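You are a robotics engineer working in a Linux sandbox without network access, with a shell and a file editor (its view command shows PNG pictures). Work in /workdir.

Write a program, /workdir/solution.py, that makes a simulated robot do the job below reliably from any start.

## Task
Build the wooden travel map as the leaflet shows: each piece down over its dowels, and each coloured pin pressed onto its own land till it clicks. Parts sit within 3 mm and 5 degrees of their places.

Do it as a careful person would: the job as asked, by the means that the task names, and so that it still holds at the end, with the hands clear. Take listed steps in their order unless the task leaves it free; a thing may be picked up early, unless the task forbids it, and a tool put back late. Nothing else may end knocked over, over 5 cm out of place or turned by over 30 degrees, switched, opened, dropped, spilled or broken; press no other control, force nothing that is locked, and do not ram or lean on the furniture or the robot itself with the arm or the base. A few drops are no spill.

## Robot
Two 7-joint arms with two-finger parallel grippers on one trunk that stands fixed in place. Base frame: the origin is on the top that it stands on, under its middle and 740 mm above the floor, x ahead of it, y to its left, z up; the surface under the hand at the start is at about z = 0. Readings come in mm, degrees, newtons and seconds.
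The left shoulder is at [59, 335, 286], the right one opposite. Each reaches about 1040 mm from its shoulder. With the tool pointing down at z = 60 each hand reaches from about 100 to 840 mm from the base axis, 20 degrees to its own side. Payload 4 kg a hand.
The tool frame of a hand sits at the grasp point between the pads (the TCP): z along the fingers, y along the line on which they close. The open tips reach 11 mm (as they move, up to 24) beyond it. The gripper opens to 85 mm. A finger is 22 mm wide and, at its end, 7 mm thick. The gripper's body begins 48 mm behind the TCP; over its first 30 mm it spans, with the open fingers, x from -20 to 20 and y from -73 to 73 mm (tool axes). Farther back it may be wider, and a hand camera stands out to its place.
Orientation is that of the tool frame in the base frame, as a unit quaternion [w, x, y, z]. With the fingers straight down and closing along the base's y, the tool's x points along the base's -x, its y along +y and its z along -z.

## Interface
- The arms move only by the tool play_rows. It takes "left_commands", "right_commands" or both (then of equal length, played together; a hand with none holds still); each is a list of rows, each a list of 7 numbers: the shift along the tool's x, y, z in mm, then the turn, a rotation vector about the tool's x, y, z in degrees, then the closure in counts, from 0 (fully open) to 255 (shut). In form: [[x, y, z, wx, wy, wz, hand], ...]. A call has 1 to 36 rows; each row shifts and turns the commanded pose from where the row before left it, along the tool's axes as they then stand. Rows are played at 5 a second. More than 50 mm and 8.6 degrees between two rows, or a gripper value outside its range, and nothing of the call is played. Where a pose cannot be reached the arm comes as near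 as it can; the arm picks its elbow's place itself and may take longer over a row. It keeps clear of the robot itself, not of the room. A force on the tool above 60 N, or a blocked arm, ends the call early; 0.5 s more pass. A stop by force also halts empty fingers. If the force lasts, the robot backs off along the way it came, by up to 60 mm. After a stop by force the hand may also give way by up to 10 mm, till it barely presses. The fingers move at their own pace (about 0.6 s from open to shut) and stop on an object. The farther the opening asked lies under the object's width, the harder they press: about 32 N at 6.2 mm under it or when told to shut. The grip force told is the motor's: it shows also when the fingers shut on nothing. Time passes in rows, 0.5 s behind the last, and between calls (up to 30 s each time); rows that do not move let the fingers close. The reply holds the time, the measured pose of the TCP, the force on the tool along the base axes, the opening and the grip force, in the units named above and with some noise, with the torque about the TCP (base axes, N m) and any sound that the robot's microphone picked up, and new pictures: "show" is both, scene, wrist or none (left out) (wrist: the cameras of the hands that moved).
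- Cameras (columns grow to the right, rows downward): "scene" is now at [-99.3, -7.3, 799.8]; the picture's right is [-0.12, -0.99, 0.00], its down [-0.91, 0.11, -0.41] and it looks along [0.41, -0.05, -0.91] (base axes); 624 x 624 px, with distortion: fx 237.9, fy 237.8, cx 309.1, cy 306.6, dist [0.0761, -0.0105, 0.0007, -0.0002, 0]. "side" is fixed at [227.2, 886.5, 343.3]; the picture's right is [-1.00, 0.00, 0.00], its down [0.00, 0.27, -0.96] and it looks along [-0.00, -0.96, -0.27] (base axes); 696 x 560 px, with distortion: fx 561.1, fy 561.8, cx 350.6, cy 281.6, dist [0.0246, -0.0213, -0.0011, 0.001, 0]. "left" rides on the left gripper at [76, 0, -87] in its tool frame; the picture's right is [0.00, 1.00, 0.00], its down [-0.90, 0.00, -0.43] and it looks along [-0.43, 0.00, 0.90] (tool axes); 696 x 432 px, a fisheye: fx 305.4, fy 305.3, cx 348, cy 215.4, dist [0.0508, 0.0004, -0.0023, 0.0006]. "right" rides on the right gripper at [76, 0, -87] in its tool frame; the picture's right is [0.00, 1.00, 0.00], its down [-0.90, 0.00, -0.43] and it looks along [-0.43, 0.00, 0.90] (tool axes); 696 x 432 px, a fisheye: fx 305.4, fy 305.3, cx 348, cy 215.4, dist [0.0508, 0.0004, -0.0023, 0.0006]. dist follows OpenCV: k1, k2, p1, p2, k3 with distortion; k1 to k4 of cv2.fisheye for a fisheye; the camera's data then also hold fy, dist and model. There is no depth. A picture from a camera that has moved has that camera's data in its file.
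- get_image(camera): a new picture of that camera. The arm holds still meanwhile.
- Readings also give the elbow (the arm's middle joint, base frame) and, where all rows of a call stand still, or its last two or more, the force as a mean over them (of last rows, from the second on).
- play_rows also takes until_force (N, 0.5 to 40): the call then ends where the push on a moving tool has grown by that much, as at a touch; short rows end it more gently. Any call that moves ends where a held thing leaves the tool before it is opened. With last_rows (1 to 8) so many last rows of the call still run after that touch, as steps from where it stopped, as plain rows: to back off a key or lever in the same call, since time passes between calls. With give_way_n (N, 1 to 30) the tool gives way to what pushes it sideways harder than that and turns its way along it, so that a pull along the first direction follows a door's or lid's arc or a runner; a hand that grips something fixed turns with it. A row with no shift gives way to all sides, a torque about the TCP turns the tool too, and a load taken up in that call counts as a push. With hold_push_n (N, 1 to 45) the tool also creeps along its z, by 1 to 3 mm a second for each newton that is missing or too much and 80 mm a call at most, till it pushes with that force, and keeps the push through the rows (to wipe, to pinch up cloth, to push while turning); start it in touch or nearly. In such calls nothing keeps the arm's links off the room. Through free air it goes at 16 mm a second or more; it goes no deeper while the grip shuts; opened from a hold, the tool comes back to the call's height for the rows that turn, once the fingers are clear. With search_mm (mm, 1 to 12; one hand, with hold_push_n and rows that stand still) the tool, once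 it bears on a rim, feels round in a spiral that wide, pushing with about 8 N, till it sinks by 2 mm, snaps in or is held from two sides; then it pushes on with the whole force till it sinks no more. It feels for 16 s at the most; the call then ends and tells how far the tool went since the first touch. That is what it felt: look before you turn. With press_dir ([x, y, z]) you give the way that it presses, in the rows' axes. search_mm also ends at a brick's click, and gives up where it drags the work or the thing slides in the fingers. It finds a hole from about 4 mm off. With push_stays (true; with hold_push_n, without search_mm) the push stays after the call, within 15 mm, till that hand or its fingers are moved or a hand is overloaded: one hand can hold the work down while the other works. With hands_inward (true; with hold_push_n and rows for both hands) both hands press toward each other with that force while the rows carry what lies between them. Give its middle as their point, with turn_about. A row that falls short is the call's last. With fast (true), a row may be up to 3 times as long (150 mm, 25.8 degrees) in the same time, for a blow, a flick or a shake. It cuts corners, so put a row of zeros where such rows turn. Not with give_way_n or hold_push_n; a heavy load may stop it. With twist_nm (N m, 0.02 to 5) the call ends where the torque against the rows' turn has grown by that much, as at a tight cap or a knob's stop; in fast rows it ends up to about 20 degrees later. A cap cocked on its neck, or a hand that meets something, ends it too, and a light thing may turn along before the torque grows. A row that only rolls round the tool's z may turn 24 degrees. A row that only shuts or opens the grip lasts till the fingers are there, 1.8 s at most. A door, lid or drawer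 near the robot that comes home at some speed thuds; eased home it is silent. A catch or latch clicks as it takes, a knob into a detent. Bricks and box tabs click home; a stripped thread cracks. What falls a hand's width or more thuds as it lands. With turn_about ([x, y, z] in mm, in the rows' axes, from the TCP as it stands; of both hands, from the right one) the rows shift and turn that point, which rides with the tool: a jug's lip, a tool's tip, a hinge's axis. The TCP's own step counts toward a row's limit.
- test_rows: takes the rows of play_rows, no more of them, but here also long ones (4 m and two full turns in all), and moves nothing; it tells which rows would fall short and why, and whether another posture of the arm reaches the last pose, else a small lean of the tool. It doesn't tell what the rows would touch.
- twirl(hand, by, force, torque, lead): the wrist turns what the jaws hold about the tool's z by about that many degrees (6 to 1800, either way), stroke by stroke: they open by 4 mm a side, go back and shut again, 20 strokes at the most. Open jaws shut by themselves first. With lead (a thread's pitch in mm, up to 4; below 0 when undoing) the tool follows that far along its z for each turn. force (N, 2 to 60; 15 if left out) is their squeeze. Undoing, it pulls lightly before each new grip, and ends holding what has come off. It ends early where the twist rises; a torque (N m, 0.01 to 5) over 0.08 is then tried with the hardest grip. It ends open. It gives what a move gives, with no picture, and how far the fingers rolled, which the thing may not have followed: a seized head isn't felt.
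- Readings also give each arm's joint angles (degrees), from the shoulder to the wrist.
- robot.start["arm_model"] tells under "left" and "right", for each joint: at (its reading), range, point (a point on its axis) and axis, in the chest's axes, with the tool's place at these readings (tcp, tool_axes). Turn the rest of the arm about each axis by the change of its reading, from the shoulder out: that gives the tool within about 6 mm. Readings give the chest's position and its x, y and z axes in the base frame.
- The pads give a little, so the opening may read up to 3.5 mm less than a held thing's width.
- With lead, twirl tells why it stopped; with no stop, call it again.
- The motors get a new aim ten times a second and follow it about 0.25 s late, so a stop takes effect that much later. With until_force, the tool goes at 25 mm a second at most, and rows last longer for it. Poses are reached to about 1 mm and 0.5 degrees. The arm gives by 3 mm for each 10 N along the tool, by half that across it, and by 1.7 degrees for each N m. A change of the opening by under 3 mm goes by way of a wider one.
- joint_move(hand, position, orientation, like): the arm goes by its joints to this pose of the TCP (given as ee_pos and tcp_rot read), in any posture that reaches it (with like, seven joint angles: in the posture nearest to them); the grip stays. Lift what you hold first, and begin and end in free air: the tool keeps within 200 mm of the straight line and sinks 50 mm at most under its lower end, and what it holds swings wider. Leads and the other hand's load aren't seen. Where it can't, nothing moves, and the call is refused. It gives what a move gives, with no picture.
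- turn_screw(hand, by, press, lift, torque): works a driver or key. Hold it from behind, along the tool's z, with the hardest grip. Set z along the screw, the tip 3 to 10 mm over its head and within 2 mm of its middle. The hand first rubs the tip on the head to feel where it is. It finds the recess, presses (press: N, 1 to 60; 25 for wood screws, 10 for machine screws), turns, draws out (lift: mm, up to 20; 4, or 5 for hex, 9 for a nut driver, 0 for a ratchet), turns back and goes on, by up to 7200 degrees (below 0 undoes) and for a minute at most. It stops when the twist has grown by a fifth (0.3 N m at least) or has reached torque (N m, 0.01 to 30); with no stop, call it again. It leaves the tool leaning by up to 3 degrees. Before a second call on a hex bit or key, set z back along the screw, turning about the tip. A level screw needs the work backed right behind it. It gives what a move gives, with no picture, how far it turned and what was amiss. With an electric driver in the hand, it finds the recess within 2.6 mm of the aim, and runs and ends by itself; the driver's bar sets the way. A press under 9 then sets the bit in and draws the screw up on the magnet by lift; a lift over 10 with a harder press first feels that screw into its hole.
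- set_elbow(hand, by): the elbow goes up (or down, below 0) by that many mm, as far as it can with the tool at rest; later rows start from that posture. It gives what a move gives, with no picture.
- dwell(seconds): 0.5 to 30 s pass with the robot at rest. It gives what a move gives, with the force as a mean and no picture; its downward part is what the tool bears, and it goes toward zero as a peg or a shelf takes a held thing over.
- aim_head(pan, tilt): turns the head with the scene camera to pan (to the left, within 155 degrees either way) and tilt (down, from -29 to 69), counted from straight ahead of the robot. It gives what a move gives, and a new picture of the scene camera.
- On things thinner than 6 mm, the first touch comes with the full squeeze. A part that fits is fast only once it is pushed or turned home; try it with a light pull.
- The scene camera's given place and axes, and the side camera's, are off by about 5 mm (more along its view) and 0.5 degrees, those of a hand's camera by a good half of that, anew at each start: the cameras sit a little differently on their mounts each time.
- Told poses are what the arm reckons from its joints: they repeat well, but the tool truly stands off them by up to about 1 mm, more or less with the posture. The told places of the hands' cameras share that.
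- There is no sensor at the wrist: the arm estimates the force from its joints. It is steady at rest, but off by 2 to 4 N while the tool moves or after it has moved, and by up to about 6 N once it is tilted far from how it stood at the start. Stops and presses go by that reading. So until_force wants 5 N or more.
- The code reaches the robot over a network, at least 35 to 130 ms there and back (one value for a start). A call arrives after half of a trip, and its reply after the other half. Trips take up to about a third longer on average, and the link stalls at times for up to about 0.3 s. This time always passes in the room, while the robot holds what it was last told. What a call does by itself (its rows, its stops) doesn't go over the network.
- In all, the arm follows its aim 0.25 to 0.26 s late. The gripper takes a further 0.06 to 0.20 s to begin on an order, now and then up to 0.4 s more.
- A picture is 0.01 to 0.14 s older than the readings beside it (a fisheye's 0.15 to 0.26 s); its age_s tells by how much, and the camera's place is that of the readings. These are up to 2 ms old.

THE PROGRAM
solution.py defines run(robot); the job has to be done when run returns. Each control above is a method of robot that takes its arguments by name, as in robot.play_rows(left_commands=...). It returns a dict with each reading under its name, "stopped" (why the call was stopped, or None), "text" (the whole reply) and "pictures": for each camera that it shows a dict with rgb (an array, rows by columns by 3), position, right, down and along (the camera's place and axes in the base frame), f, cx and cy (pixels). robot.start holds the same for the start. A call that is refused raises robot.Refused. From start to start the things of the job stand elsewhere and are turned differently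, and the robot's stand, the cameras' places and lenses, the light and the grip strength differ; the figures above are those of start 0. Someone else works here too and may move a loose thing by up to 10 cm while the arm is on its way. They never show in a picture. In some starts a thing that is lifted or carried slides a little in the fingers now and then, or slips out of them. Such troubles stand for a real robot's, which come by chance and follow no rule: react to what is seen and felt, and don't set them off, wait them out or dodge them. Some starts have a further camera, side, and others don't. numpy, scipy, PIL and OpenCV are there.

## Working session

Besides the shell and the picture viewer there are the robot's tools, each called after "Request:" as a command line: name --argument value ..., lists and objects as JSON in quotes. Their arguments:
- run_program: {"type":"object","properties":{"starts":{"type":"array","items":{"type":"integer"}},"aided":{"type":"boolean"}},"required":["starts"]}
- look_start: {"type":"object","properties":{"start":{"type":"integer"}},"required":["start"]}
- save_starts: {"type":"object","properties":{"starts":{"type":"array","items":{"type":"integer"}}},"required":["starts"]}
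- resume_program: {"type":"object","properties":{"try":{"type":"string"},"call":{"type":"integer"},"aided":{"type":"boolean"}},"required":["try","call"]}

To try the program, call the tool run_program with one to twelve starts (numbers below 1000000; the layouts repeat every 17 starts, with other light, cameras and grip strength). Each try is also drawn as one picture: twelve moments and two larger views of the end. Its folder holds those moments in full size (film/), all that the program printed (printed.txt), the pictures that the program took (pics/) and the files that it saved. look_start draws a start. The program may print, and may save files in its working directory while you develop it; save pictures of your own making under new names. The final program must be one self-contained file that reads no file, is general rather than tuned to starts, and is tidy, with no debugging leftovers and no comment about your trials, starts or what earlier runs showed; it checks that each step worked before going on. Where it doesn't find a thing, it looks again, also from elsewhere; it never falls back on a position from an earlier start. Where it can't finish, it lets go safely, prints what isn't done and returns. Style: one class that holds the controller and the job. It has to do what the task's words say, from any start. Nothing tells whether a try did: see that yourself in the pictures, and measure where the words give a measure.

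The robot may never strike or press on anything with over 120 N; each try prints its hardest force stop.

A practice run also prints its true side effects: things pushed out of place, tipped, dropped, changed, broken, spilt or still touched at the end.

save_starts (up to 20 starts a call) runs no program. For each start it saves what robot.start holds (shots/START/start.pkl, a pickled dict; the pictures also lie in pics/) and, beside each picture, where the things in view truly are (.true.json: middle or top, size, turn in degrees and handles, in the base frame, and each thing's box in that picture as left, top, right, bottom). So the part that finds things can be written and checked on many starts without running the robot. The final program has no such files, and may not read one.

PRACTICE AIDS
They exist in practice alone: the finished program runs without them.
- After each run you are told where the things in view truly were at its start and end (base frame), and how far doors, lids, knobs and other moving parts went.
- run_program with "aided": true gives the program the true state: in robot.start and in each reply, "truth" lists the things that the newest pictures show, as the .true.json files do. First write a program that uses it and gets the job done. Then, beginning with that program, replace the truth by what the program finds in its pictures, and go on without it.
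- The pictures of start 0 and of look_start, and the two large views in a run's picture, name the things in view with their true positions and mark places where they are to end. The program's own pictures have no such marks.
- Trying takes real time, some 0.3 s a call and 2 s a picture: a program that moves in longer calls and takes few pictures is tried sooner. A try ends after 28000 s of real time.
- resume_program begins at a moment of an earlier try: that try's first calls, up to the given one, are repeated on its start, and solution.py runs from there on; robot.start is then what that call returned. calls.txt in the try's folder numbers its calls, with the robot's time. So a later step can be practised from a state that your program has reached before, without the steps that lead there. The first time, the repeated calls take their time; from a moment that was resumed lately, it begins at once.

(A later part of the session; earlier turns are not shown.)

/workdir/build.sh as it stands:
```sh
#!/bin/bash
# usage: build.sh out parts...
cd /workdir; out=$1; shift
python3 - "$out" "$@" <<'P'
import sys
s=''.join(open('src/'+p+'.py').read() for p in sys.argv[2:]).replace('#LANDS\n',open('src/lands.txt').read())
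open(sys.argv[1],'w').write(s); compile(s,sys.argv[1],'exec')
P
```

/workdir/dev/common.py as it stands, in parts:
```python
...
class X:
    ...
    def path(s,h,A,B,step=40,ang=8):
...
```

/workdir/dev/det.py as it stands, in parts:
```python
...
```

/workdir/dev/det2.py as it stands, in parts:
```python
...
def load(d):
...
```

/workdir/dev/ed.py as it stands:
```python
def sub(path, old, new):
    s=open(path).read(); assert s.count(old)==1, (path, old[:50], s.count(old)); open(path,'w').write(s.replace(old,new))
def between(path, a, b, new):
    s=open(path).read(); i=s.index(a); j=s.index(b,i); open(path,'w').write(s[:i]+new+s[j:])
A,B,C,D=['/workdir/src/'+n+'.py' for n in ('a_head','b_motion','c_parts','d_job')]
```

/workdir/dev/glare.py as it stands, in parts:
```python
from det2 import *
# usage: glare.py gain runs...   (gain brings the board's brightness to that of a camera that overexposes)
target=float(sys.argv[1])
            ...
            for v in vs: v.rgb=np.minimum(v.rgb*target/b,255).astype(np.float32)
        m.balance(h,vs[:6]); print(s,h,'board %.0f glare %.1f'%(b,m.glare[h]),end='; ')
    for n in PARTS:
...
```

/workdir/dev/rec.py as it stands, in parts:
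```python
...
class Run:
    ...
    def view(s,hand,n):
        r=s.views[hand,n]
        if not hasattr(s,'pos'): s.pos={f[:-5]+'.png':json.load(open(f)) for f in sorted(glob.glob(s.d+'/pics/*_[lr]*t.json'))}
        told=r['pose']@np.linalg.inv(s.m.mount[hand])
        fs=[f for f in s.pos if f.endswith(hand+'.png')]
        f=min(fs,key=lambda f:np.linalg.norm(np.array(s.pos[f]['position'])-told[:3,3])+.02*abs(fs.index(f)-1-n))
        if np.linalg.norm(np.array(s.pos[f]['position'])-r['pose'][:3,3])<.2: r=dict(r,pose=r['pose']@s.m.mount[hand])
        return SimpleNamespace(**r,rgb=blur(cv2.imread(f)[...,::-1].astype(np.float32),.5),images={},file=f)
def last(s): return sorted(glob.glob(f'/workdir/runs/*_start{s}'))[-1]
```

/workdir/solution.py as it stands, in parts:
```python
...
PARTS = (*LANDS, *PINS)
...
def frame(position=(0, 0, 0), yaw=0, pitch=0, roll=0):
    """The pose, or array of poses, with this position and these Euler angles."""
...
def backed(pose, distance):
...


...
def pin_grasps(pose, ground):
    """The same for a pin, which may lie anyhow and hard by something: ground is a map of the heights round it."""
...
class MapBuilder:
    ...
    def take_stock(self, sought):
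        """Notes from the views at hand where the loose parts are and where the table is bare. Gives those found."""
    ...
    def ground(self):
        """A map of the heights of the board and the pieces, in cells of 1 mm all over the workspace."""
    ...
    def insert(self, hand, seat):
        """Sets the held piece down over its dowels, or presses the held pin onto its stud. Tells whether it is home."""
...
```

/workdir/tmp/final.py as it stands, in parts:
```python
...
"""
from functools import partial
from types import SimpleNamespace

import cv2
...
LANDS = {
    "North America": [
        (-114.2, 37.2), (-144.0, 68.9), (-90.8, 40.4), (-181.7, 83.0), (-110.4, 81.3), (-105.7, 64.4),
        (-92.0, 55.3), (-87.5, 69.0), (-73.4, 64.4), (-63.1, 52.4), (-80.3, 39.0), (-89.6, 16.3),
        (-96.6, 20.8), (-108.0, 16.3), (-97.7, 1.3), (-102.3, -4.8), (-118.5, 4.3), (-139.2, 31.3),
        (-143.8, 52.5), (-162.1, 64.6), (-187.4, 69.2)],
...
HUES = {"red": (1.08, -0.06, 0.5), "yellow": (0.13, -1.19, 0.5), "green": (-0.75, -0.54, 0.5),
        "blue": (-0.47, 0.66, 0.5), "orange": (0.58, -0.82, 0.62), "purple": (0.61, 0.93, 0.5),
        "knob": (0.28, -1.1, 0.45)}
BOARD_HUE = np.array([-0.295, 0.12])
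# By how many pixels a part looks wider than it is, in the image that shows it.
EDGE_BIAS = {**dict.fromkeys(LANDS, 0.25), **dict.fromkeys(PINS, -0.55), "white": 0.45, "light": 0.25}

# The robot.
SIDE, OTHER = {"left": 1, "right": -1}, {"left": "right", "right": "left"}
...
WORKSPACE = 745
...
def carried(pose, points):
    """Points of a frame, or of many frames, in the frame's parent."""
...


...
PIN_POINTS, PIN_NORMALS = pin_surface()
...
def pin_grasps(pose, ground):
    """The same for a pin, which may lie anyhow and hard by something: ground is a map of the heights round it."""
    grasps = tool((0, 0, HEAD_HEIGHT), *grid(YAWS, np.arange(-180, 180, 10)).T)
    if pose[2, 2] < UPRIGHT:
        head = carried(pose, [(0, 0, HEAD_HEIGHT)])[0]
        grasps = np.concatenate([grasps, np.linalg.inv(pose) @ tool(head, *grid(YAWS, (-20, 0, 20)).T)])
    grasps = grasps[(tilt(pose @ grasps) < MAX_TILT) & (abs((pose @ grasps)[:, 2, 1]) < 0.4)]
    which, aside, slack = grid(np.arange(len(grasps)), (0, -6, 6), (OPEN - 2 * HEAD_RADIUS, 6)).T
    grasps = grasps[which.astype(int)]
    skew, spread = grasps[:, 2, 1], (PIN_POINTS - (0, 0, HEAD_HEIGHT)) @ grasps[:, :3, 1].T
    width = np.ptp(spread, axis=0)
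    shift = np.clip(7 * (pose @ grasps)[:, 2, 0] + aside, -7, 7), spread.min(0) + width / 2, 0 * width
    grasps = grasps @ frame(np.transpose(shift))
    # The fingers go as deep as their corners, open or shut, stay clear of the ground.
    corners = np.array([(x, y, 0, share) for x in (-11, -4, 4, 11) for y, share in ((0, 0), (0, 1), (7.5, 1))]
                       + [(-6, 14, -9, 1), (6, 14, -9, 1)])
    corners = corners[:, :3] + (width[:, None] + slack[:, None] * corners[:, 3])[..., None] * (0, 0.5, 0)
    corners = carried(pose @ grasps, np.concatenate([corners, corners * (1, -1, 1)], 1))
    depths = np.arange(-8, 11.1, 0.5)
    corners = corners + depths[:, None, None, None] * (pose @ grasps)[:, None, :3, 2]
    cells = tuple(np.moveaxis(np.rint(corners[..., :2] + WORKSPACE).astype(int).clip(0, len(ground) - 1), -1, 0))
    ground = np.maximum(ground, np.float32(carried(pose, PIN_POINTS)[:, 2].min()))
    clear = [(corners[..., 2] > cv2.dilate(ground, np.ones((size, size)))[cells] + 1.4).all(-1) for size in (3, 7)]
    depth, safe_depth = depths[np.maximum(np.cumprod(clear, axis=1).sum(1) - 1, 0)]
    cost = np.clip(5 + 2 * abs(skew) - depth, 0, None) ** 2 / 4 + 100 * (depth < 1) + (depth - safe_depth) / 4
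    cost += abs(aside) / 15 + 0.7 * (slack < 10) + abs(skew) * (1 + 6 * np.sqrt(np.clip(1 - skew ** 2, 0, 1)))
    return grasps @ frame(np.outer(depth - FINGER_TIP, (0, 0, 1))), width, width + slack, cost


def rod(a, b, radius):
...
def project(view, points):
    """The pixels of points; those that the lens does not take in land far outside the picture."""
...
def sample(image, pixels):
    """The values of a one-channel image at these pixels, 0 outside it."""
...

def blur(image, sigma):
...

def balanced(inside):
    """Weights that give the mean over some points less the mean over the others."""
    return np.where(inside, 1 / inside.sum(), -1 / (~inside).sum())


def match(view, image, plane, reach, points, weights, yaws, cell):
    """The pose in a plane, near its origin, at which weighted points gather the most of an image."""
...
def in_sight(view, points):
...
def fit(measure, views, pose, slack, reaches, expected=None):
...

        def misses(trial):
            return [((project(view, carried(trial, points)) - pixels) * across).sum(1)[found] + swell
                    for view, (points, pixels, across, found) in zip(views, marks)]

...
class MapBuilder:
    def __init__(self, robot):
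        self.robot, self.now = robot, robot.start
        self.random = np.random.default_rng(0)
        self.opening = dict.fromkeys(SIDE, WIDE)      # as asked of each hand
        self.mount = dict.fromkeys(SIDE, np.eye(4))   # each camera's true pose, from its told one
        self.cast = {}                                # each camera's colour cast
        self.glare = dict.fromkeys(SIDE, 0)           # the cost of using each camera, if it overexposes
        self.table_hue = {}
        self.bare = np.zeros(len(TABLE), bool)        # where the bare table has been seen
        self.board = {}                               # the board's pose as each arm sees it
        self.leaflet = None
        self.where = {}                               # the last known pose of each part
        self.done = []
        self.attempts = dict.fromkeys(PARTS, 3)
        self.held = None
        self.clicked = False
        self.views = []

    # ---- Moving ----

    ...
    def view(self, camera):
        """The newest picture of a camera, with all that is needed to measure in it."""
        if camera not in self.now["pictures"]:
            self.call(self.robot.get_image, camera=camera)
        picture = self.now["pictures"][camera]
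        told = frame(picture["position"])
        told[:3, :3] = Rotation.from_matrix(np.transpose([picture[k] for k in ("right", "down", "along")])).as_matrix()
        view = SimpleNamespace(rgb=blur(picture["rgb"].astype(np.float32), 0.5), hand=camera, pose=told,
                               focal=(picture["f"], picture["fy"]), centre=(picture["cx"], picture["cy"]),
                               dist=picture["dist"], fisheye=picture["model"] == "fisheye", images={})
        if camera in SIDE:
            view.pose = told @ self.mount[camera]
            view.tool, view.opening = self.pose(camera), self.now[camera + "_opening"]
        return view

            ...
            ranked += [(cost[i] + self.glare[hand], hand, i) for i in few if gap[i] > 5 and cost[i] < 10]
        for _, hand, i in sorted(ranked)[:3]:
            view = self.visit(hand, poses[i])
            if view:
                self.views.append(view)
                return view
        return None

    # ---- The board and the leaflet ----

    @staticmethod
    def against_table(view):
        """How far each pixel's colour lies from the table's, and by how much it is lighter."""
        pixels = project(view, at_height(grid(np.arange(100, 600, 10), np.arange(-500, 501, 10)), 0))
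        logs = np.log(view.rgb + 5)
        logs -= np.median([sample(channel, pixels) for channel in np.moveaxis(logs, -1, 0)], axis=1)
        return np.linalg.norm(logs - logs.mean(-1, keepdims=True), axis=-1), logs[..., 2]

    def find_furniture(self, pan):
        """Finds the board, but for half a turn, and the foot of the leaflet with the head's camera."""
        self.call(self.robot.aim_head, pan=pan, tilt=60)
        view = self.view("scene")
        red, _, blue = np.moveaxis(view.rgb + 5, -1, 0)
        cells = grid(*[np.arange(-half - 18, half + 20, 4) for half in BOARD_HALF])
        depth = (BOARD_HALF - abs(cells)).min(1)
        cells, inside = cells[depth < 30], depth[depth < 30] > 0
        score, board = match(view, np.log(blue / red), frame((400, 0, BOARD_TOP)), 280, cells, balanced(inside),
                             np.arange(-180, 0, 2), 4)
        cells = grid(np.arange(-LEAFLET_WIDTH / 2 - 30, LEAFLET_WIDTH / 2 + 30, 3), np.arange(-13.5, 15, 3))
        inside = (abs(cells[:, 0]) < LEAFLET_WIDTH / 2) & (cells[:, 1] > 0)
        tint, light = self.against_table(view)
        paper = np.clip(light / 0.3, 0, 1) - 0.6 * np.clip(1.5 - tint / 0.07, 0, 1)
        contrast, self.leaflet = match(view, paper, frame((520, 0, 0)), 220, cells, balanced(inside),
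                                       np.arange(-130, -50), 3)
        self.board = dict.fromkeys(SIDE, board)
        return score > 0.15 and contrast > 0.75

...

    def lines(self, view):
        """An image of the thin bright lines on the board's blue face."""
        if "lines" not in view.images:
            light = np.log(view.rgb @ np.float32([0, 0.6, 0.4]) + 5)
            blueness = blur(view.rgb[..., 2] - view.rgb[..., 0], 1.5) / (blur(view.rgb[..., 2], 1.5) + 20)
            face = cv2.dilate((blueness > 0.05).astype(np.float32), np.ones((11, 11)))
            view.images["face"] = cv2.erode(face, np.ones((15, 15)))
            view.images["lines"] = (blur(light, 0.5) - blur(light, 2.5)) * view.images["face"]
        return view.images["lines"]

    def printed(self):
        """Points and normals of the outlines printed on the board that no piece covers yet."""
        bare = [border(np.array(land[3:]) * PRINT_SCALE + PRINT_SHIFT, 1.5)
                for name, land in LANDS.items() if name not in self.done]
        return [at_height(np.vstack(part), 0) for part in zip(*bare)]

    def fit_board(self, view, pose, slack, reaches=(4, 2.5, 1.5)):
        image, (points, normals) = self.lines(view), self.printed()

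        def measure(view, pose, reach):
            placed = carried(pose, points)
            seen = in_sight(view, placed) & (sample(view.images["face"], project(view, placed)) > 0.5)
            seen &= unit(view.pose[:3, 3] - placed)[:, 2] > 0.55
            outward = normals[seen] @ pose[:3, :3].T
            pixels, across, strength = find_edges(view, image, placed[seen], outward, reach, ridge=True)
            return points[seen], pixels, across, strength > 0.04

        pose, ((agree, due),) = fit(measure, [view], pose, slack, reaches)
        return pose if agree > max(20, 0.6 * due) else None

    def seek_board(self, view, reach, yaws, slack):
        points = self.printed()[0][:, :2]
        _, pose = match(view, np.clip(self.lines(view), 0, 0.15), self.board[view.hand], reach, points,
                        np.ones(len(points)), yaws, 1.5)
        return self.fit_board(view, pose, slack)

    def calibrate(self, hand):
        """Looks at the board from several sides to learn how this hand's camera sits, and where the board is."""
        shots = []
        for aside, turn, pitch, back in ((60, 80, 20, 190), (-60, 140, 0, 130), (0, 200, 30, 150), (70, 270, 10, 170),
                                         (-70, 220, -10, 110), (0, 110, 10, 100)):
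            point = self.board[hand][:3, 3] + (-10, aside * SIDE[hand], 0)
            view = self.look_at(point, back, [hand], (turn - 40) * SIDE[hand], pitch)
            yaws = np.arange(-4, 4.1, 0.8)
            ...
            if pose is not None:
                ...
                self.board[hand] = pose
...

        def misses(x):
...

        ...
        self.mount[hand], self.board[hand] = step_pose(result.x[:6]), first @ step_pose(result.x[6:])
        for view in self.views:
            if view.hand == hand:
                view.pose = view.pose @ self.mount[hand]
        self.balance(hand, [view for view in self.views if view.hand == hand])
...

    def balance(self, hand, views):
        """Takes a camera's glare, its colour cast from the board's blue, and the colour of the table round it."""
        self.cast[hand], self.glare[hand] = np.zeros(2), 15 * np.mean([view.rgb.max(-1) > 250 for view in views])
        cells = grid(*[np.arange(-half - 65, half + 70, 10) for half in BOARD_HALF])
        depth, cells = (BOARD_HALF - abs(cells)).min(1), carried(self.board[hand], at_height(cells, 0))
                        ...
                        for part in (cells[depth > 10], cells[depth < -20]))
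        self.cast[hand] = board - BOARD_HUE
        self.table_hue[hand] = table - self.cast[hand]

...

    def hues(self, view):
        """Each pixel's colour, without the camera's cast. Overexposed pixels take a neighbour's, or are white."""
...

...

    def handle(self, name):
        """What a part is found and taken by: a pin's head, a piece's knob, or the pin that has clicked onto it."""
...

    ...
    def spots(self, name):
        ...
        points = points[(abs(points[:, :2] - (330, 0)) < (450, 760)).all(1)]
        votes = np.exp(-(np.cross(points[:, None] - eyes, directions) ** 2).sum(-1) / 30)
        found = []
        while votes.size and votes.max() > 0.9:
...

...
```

```bash
cd /workdir; cp -r src src_v6; grep -n "\.rgb\|\.images\|self.hues(\|self.lines(" src/[abcd]_*.py | cut -c1-140; cd dev; python3 - <<'E'
from ed import *
sub(A,'''def balanced(inside):''','''def colours(view):
    """A view's picture without its grain."""
    return blur(np.float32(view.rgb), 0.5)


def balanced(inside):''')
sub(A,'''"white": 0.45, "light": 0.25}
''','''"white": 0.45, "light": 0.25}
IMAGES_KEPT = 30
''')
between(A,'''    corners = corners + depths[:, None, None, None]''','''    cost = np.clip(5 + 2 * abs(skew)''','''    ground = np.maximum(ground, np.float32(carried(pose, PIN_POINTS)[:, 2].min()))
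    floors, clear = [cv2.dilate(ground, np.ones((size, size))) + 1.4 for size in (3, 7)], []
    for depth in depths:
        x, y, z = np.moveaxis(corners + depth * (pose @ grasps)[:, None, :3, 2], -1, 0)
        cells = tuple(np.rint(np.add((x, y), WORKSPACE)).astype(int).clip(0, len(ground) - 1))
        clear.append([(z > floor[cells]).all(-1) for floor in floors])
    depth, safe_depth = depths[np.maximum(np.cumprod(clear, axis=0).sum(0) - 1, 0)]
''')
sub(B,'''        self.views = []

    # ---- Moving''','''        self.views = []                               # the pictures at hand
        self.images = {}                              # what was last made of them
        self.numbers = count()

    # ---- Moving''')
sub(A,"from functools import partial\n","from functools import partial\nfrom itertools import count\n")
sub(B,'''        view = SimpleNamespace(rgb=blur(picture["rgb"].astype(np.float32), 0.5), hand=camera, pose=told,''','''        view = SimpleNamespace(rgb=picture["rgb"], number=next(self.numbers), hand=camera, pose=told,''')
sub(B,'''fisheye=picture["model"] == "fisheye", images={})''','''fisheye=picture["model"] == "fisheye")''')
sub(B,"logs = np.log(view.rgb + 5)","logs = np.log(colours(view) + 5)")
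sub(B,"red, _, blue = np.moveaxis(view.rgb + 5, -1, 0)","red, _, blue = np.moveaxis(colours(view) + 5, -1, 0)")
between(B,"    def lines(self, view):","    def printed(self):","")
sub(B,'''        image, (points, normals) = self.lines(view), self.printed()
''','''        image, face, (points, normals) = self.image(view, "lines"), self.image(view, "face"), self.printed()
''')
sub(B,'sample(view.images["face"], project','sample(face, project')
sub(B,'''        _, pose = match(view, np.clip(self.lines(view), 0, 0.15), self.board[view.hand], reach, points,''','''        _, pose = match(view, np.clip(self.image(view, "lines"), 0, 0.15), self.board[view.hand], reach, points,''')
sub(B,'''        self.cast[hand], self.glare[hand] = np.zeros(2), 15 * np.mean([view.rgb.max(-1) > 250 for view in views])
''','''        self.glare[hand] = 15 * np.mean([colours(view).max(-1) > 250 for view in views])
''')
sub(B,'''        self.cast[hand] = board - BOARD_HUE
        self.table_hue[hand] = table - self.cast[hand]''','''        self.cast[hand], self.table_hue[hand] = board - BOARD_HUE, table - board + BOARD_HUE
        self.images.clear()''')
sub(B,"self.cast = {}                                # each","self.cast = dict.fromkeys(SIDE, (0, 0))       # each")
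between(C,"    def hues(self, view):","    def handle(self, name):",'''    def handle(self, name):'''[:0])
sub(B,'''    # ---- The board and the leaflet ----
''','''    def develop(self, view, kind):
        """Makes one kind of image of a view."""
        rgb = colours(view)
        red, green, blue = np.moveaxis(rgb, -1, 0)
        if kind == "hues":
            # Colours without the camera's cast. Overexposed pixels take a neighbour's, or are white.
            logs, clipped = np.log(rgb + 5), np.maximum.reduce([red, green, blue]) > 250
            if clipped.any():
                logs = logs[tuple(ndimage.distance_transform_edt(clipped, return_indices=True)[1])]
            coloured = np.clip((250 - np.minimum.reduce([red, green, blue])) / 15, 0, 1)
            return coloured[..., None] * (logs[..., ::2] - logs[..., 1:2] - np.float32(self.cast[view.hand]))
        if kind == "face":
            blueness = blur(blue - red, 1.5) / (blur(blue, 1.5) + 20)
            return cv2.erode(cv2.dilate(np.float32(blueness > 0.05), np.ones((11, 11))), np.ones((15, 15)))
        if kind == "lines":
            light = np.log(0.6 * green + 0.4 * blue + 5)
            return (blur(light, 0.5) - blur(light, 2.5)) * self.image(view, "face")
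        if kind == "light":
            return red / (blur(red, 6) + 5)
        if kind == "contrast":
            return np.hypot(*np.gradient(np.log(green + 10)))
        hues = self.image(view, "hues")
        if kind == "wood":
            return np.clip(hues @ (2, -0.6) + 0.2, 0, 1)
        if kind == "white":
            off = np.maximum(abs(blur(hues, 0.5) + (0.005, 0.03)) - (0.025, 0.08), 0).sum(-1)
            white = np.clip(1 - off / 0.11, 0, np.clip(5 * green / np.median(green[:200]) - 1, 0, 1))
            return cv2.morphologyEx(white, cv2.MORPH_OPEN, np.ones((3, 3)))
        a, b, least = HUES[kind]
        along, off = np.moveaxis(hues @ np.array([[a, -b], [b, a]]) / np.hypot(a, b), -1, 0)
        likeness = np.minimum(along / np.hypot(a, b), 1) - 2 * np.maximum(abs(off) - 0.08, 0)
        return np.maximum(likeness, 0) + 0.5 - least

    def image(self, view, name):
        """An image in which a part, any knob, or the board's face or lines stand out from all round them."""
        key = view.number, "wood" if name in LANDS else name
        image = self.images.pop(key) if key in self.images else np.float32(self.develop(view, key[1]))
        self.images = dict([*self.images.items(), (key, image)][-IMAGES_KEPT:])
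        return image

    def hues_at(self, view, points):
        """The colours at those of the points that are in sight, and which these are."""
        seen = in_sight(view, points)
        columns, rows = np.rint(project(view, points[seen])).astype(int).T
        return self.image(view, "hues")[rows, columns], seen

    # ---- The board and the leaflet ----
''')
sub(C,'''        for view in self.views:
            view.images.pop(name, None)
''','')
sub(C,'''        votes = np.exp(-(np.cross(points[:, None] - eyes, directions) ** 2).sum(-1) / 30)
''','''        votes = np.zeros((len(points), len(eyes)), np.float32)
        for i, (eye, direction) in enumerate(blobs):
            votes[:, i] = np.exp(-(np.cross(points - eye, direction) ** 2).sum(-1) / 30)
''')
# `count` is a local name in two methods
sub(B,'''        self.numbers = count()''','''        self.numbers = itertools.count()''')
sub(A,"from functools import partial\nfrom itertools import count\n","import itertools\nfrom functools import partial\n")
sub(A,"        def misses(trial):","        def misses(moved):"); sub(A,"carried(trial, points)","carried(moved, points)")
sub('rec.py',"return SimpleNamespace(**r,rgb=blur(cv2.imread(f)[...,::-1].astype(np.float32),.5),images={},file=f)","return SimpleNamespace(**dict(r,number=next(s.m.numbers)),rgb=cv2.imread(f)[...,::-1].copy(),file=f)")
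sub('glare.py',"m.balance(h,vs[:6])","m.cast[h]=(0,0); m.images.clear(); m.balance(h,vs[:6])")
sub('../tmp/mem.py',"    m.balance(h,vs)","    m.cast[h]=(0,0); m.images.clear(); m.balance(h,vs)")
E
cd ..; ./final.sh; head -12 dev/edges.py; head -12 dev/util.py;  python3 tmp/mem.py
```

```text
src/a_head.py:353:    inside = ((pixels > 5) & (pixels < np.array(view.rgb.shape[1::-1]) - 6)).all(-1)
src/b_motion.py:209:        logs = np.log(view.rgb + 5)
src/b_motion.py:217:        red, _, blue = np.moveaxis(view.rgb + 5, -1, 0)
src/b_motion.py:257:        if "lines" not in view.images:
src/b_motion.py:258:            light = np.log(view.rgb @ np.float32([0, 0.6, 0.4]) + 5)
src/b_motion.py:259:            blueness = blur(view.rgb[..., 2] - view.rgb[..., 0], 1.5) / (blur(view.rgb[..., 2], 1.5) + 20)
src/b_motion.py:261:            view.images["face"] = cv2.erode(face, np.ones((15, 15)))
src/b_motion.py:262:            view.images["lines"] = (blur(light, 0.5) - blur(light, 2.5)) * view.images["face"]
src/b_motion.py:263:        return view.images["lines"]
src/b_motion.py:272:        image, (points, normals) = self.lines(view), self.printed()
src/b_motion.py:276:            seen = in_sight(view, placed) & (sample(view.images["face"], project(view, placed)) > 0.5)
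src/b_motion.py:288:        _, pose = match(view, np.clip(self.lines(view), 0, 0.15), self.board[view.hand], reach, points,
src/b_motion.py:324:        self.cast[hand], self.glare[hand] = np.zeros(2), 15 * np.mean([view.rgb.max(-1) > 250 for view in views])
src/c_parts.py:6:        if "hues" not in view.images:
src/c_parts.py:7:            _, nearest = ndimage.distance_transform_edt(view.rgb.max(-1) > 250, return_indices=True)
src/c_parts.py:8:            logs = np.log(view.rgb + 5)[tuple(nearest)]
src/c_parts.py:9:            view.images["hues"] = logs[..., ::2] - logs[..., 1:2]
src/c_parts.py:10:        coloured = np.clip((250 - view.rgb.min(-1, keepdims=True)) / 15, 0, 1)
src/c_parts.py:11:        return coloured * (view.images["hues"] - np.float32(self.cast[view.hand]))
src/c_parts.py:17:        return self.hues(view)[rows, columns], seen
src/c_parts.py:22:        if key not in view.images:
src/c_parts.py:23:            red, green, _ = np.moveaxis(view.rgb, -1, 0)
src/c_parts.py:25:                image = np.clip(self.hues(view) @ (2, -0.6) + 0.2, 0, 1)
src/c_parts.py:31:                off = np.maximum(abs(blur(self.hues(view), 0.5) + (0.005, 0.03)) - (0.025, 0.08), 0).sum(-1)
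src/c_parts.py:36:                along, off = np.moveaxis(self.hues(view) @ np.array([[a, -b], [b, a]]) / np.hypot(a, b), -1, 0)
src/c_parts.py:39:            view.images[key] = image.astype(np.float32)
src/c_parts.py:40:        return view.images[key]
src/c_parts.py:190:            view.images.pop(name, None)
unused function run
unused function __init__
1402 lines
import sys; sys.path.insert(0,'/workdir/dev')
from det import *
import solution
def overlay(m,name,v,pose,R=25,size=230,reach=3):
    got=[]; f0=solution.find_edges
    def fe(view,image,points,normals,reach,ridge=False):
        out=f0(view,image,points,normals,reach,ridge); got.append((project(view,points),*out)); return out
    solution.find_edges=fe; m.fit_part(name,[v],pose,(1e-3,)*6,(reach,)); solution.find_edges=f0
    px,found,across,st=[np.concatenate(c) for c in zip(*got)]; c=project(v,middle(pose)[None])[0]; k=size/(2*R)
    M=np.array([[k,0,size/2-k*c[0]],[0,k,size/2-k*c[1]]]); out=[]
    for im in (v.rgb,np.dstack([m.image(v,name)*150+50]*3)):
        t=np.ascontiguousarray(cv2.warpAffine(im.astype(np.float32),M,(size,size),flags=cv2.INTER_CUBIC).clip(0,255).astype(np.uint8))
import sys, pickle, glob, time, json, os
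sys.path.insert(0,'/workdir')
import numpy as np, cv2
np.set_printoptions(precision=2,suppress=True,linewidth=200)
def sheet(tiles,n,name='m'):
    tiles=list(tiles)
    while len(tiles)%n: tiles.append(tiles[0]*0)
    cv2.imwrite(f'/workdir/tmp/{name}.png',np.vstack([np.hstack(tiles[i:i+n]) for i in range(0,len(tiles),n)])[...,::-1])
def survey(d):
    S=pickle.load(open(d+'/survey.pkl','rb'))
    for v in S['views']: v.rgb=v.rgb.astype(np.float32)
    return S
numpy cv2              rss   42 anon   16 peak   42 MB
imports                rss   92 anon   44 peak   92 MBTraceback (most recent call last):
  File "/workdir/tmp/mem.py", line 7, in <module>
    m=load('/workdir/runs/024_start203'); m.log=lambda *a:None; mem('views %d'%len(m.views))
  File "/workdir/dev/det2.py", line 8, in load
    m.views=[R.view(*k) for k,r in R.views.items() if r['time']<t]; m.where={}; return m
             ~~~~~~^^^^
  File "/workdir/dev/rec.py", line 19, in view
    return SimpleNamespace(**dict(r,number=next(s.m.numbers)),rgb=cv2.imread(f)[...,::-1].copy(),file=f)
                                                ^^^^^^^^^^^
AttributeError: 'MapBuilder' object has no attribute 'numbers'
```

```bash
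cd /workdir; cp solution.py tmp/final_v1.py; ./build.sh solution.py a_head b_motion c_parts d_job t_dev; python3 tmp/mem.py; cat > tmp/same.py <<'E'
import sys; sys.path.insert(0,'/workdir/dev'); sys.path.insert(0,'/workdir/tmp')
from det2 import *
import final_v1 as old, solution as new
for d in ('024_start203','017_start39'):
    m=load('/workdir/runs/'+d); m.log=lambda *a:None
    o=old.MapBuilder(SimpleNamespace(start={}))
    for k in ('board','leaflet','mount','cast','table_hue'): setattr(o,k,getattr(m,k))
    o.views=[SimpleNamespace(**dict(vars(v),rgb=blur(np.float32(v.rgb),.5),images={})) for v in m.views]
    print(max(abs(o.lines(a)-m.image(b,'lines')).max() for a,b in zip(o.views[:4],m.views)))
    t=time.time(); o.take_stock(PARTS); t1=time.time(); m.take_stock(PARTS); print('%.0f s, %.0f s'%(t1-t,time.time()-t1), max(abs(o.where[n]-m.where[n]).max() for n in PARTS), (o.bare!=m.bare).sum())
    for p in (m.where['red'],backed(frame((235,100,9.5),20,83),21),backed(frame((400,50,24.5),120,83),21)):
        print([abs(a-b).max() for a,b in zip(old.pin_grasps(p,m.ground()),new.pin_grasps(p,m.ground()))])
E
python3 tmp/same.py
```

```text
numpy cv2              rss   42 anon   16 peak   42 MB
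imports                rss   92 anon   44 peak   92 MB
views 28               rss  119 anon   69 peak  119 MB
calibrate              rss  124 anon   69 peak  151 MB
leaflet                rss  193 anon  138 peak  209 MB
stock                  rss  218 anon  162 peak  218 MB
15.512887001037598
plan land              rss  218 anon  162 peak  218 MB
plan pin               rss  211 anon  154 peak  303 MB
plan lying             rss  230 anon  174 peak  275 MB
askew                  rss  208 anon  152 peak  230 MB
9.536743e-07
10 s, 12 s 0.0 0
[np.float64(0.0), np.float64(0.0), np.float64(0.0), np.float64(0.0)]
[np.float64(0.0), np.float64(0.0), np.float64(0.0), np.float64(0.0)]
[np.float64(0.0), np.float64(0.0), np.float64(0.0), np.float64(0.0)]
1.4305115e-06
16 s, 27 s 0.0 0
[np.float64(0.0), np.float64(0.0), np.float64(0.0), np.float64(0.0)]
[np.float64(0.0), np.float64(0.0), np.float64(0.0), np.float64(0.0)]
[np.float64(0.0), np.float64(0.0), np.float64(0.0), np.float64(0.0)]
```

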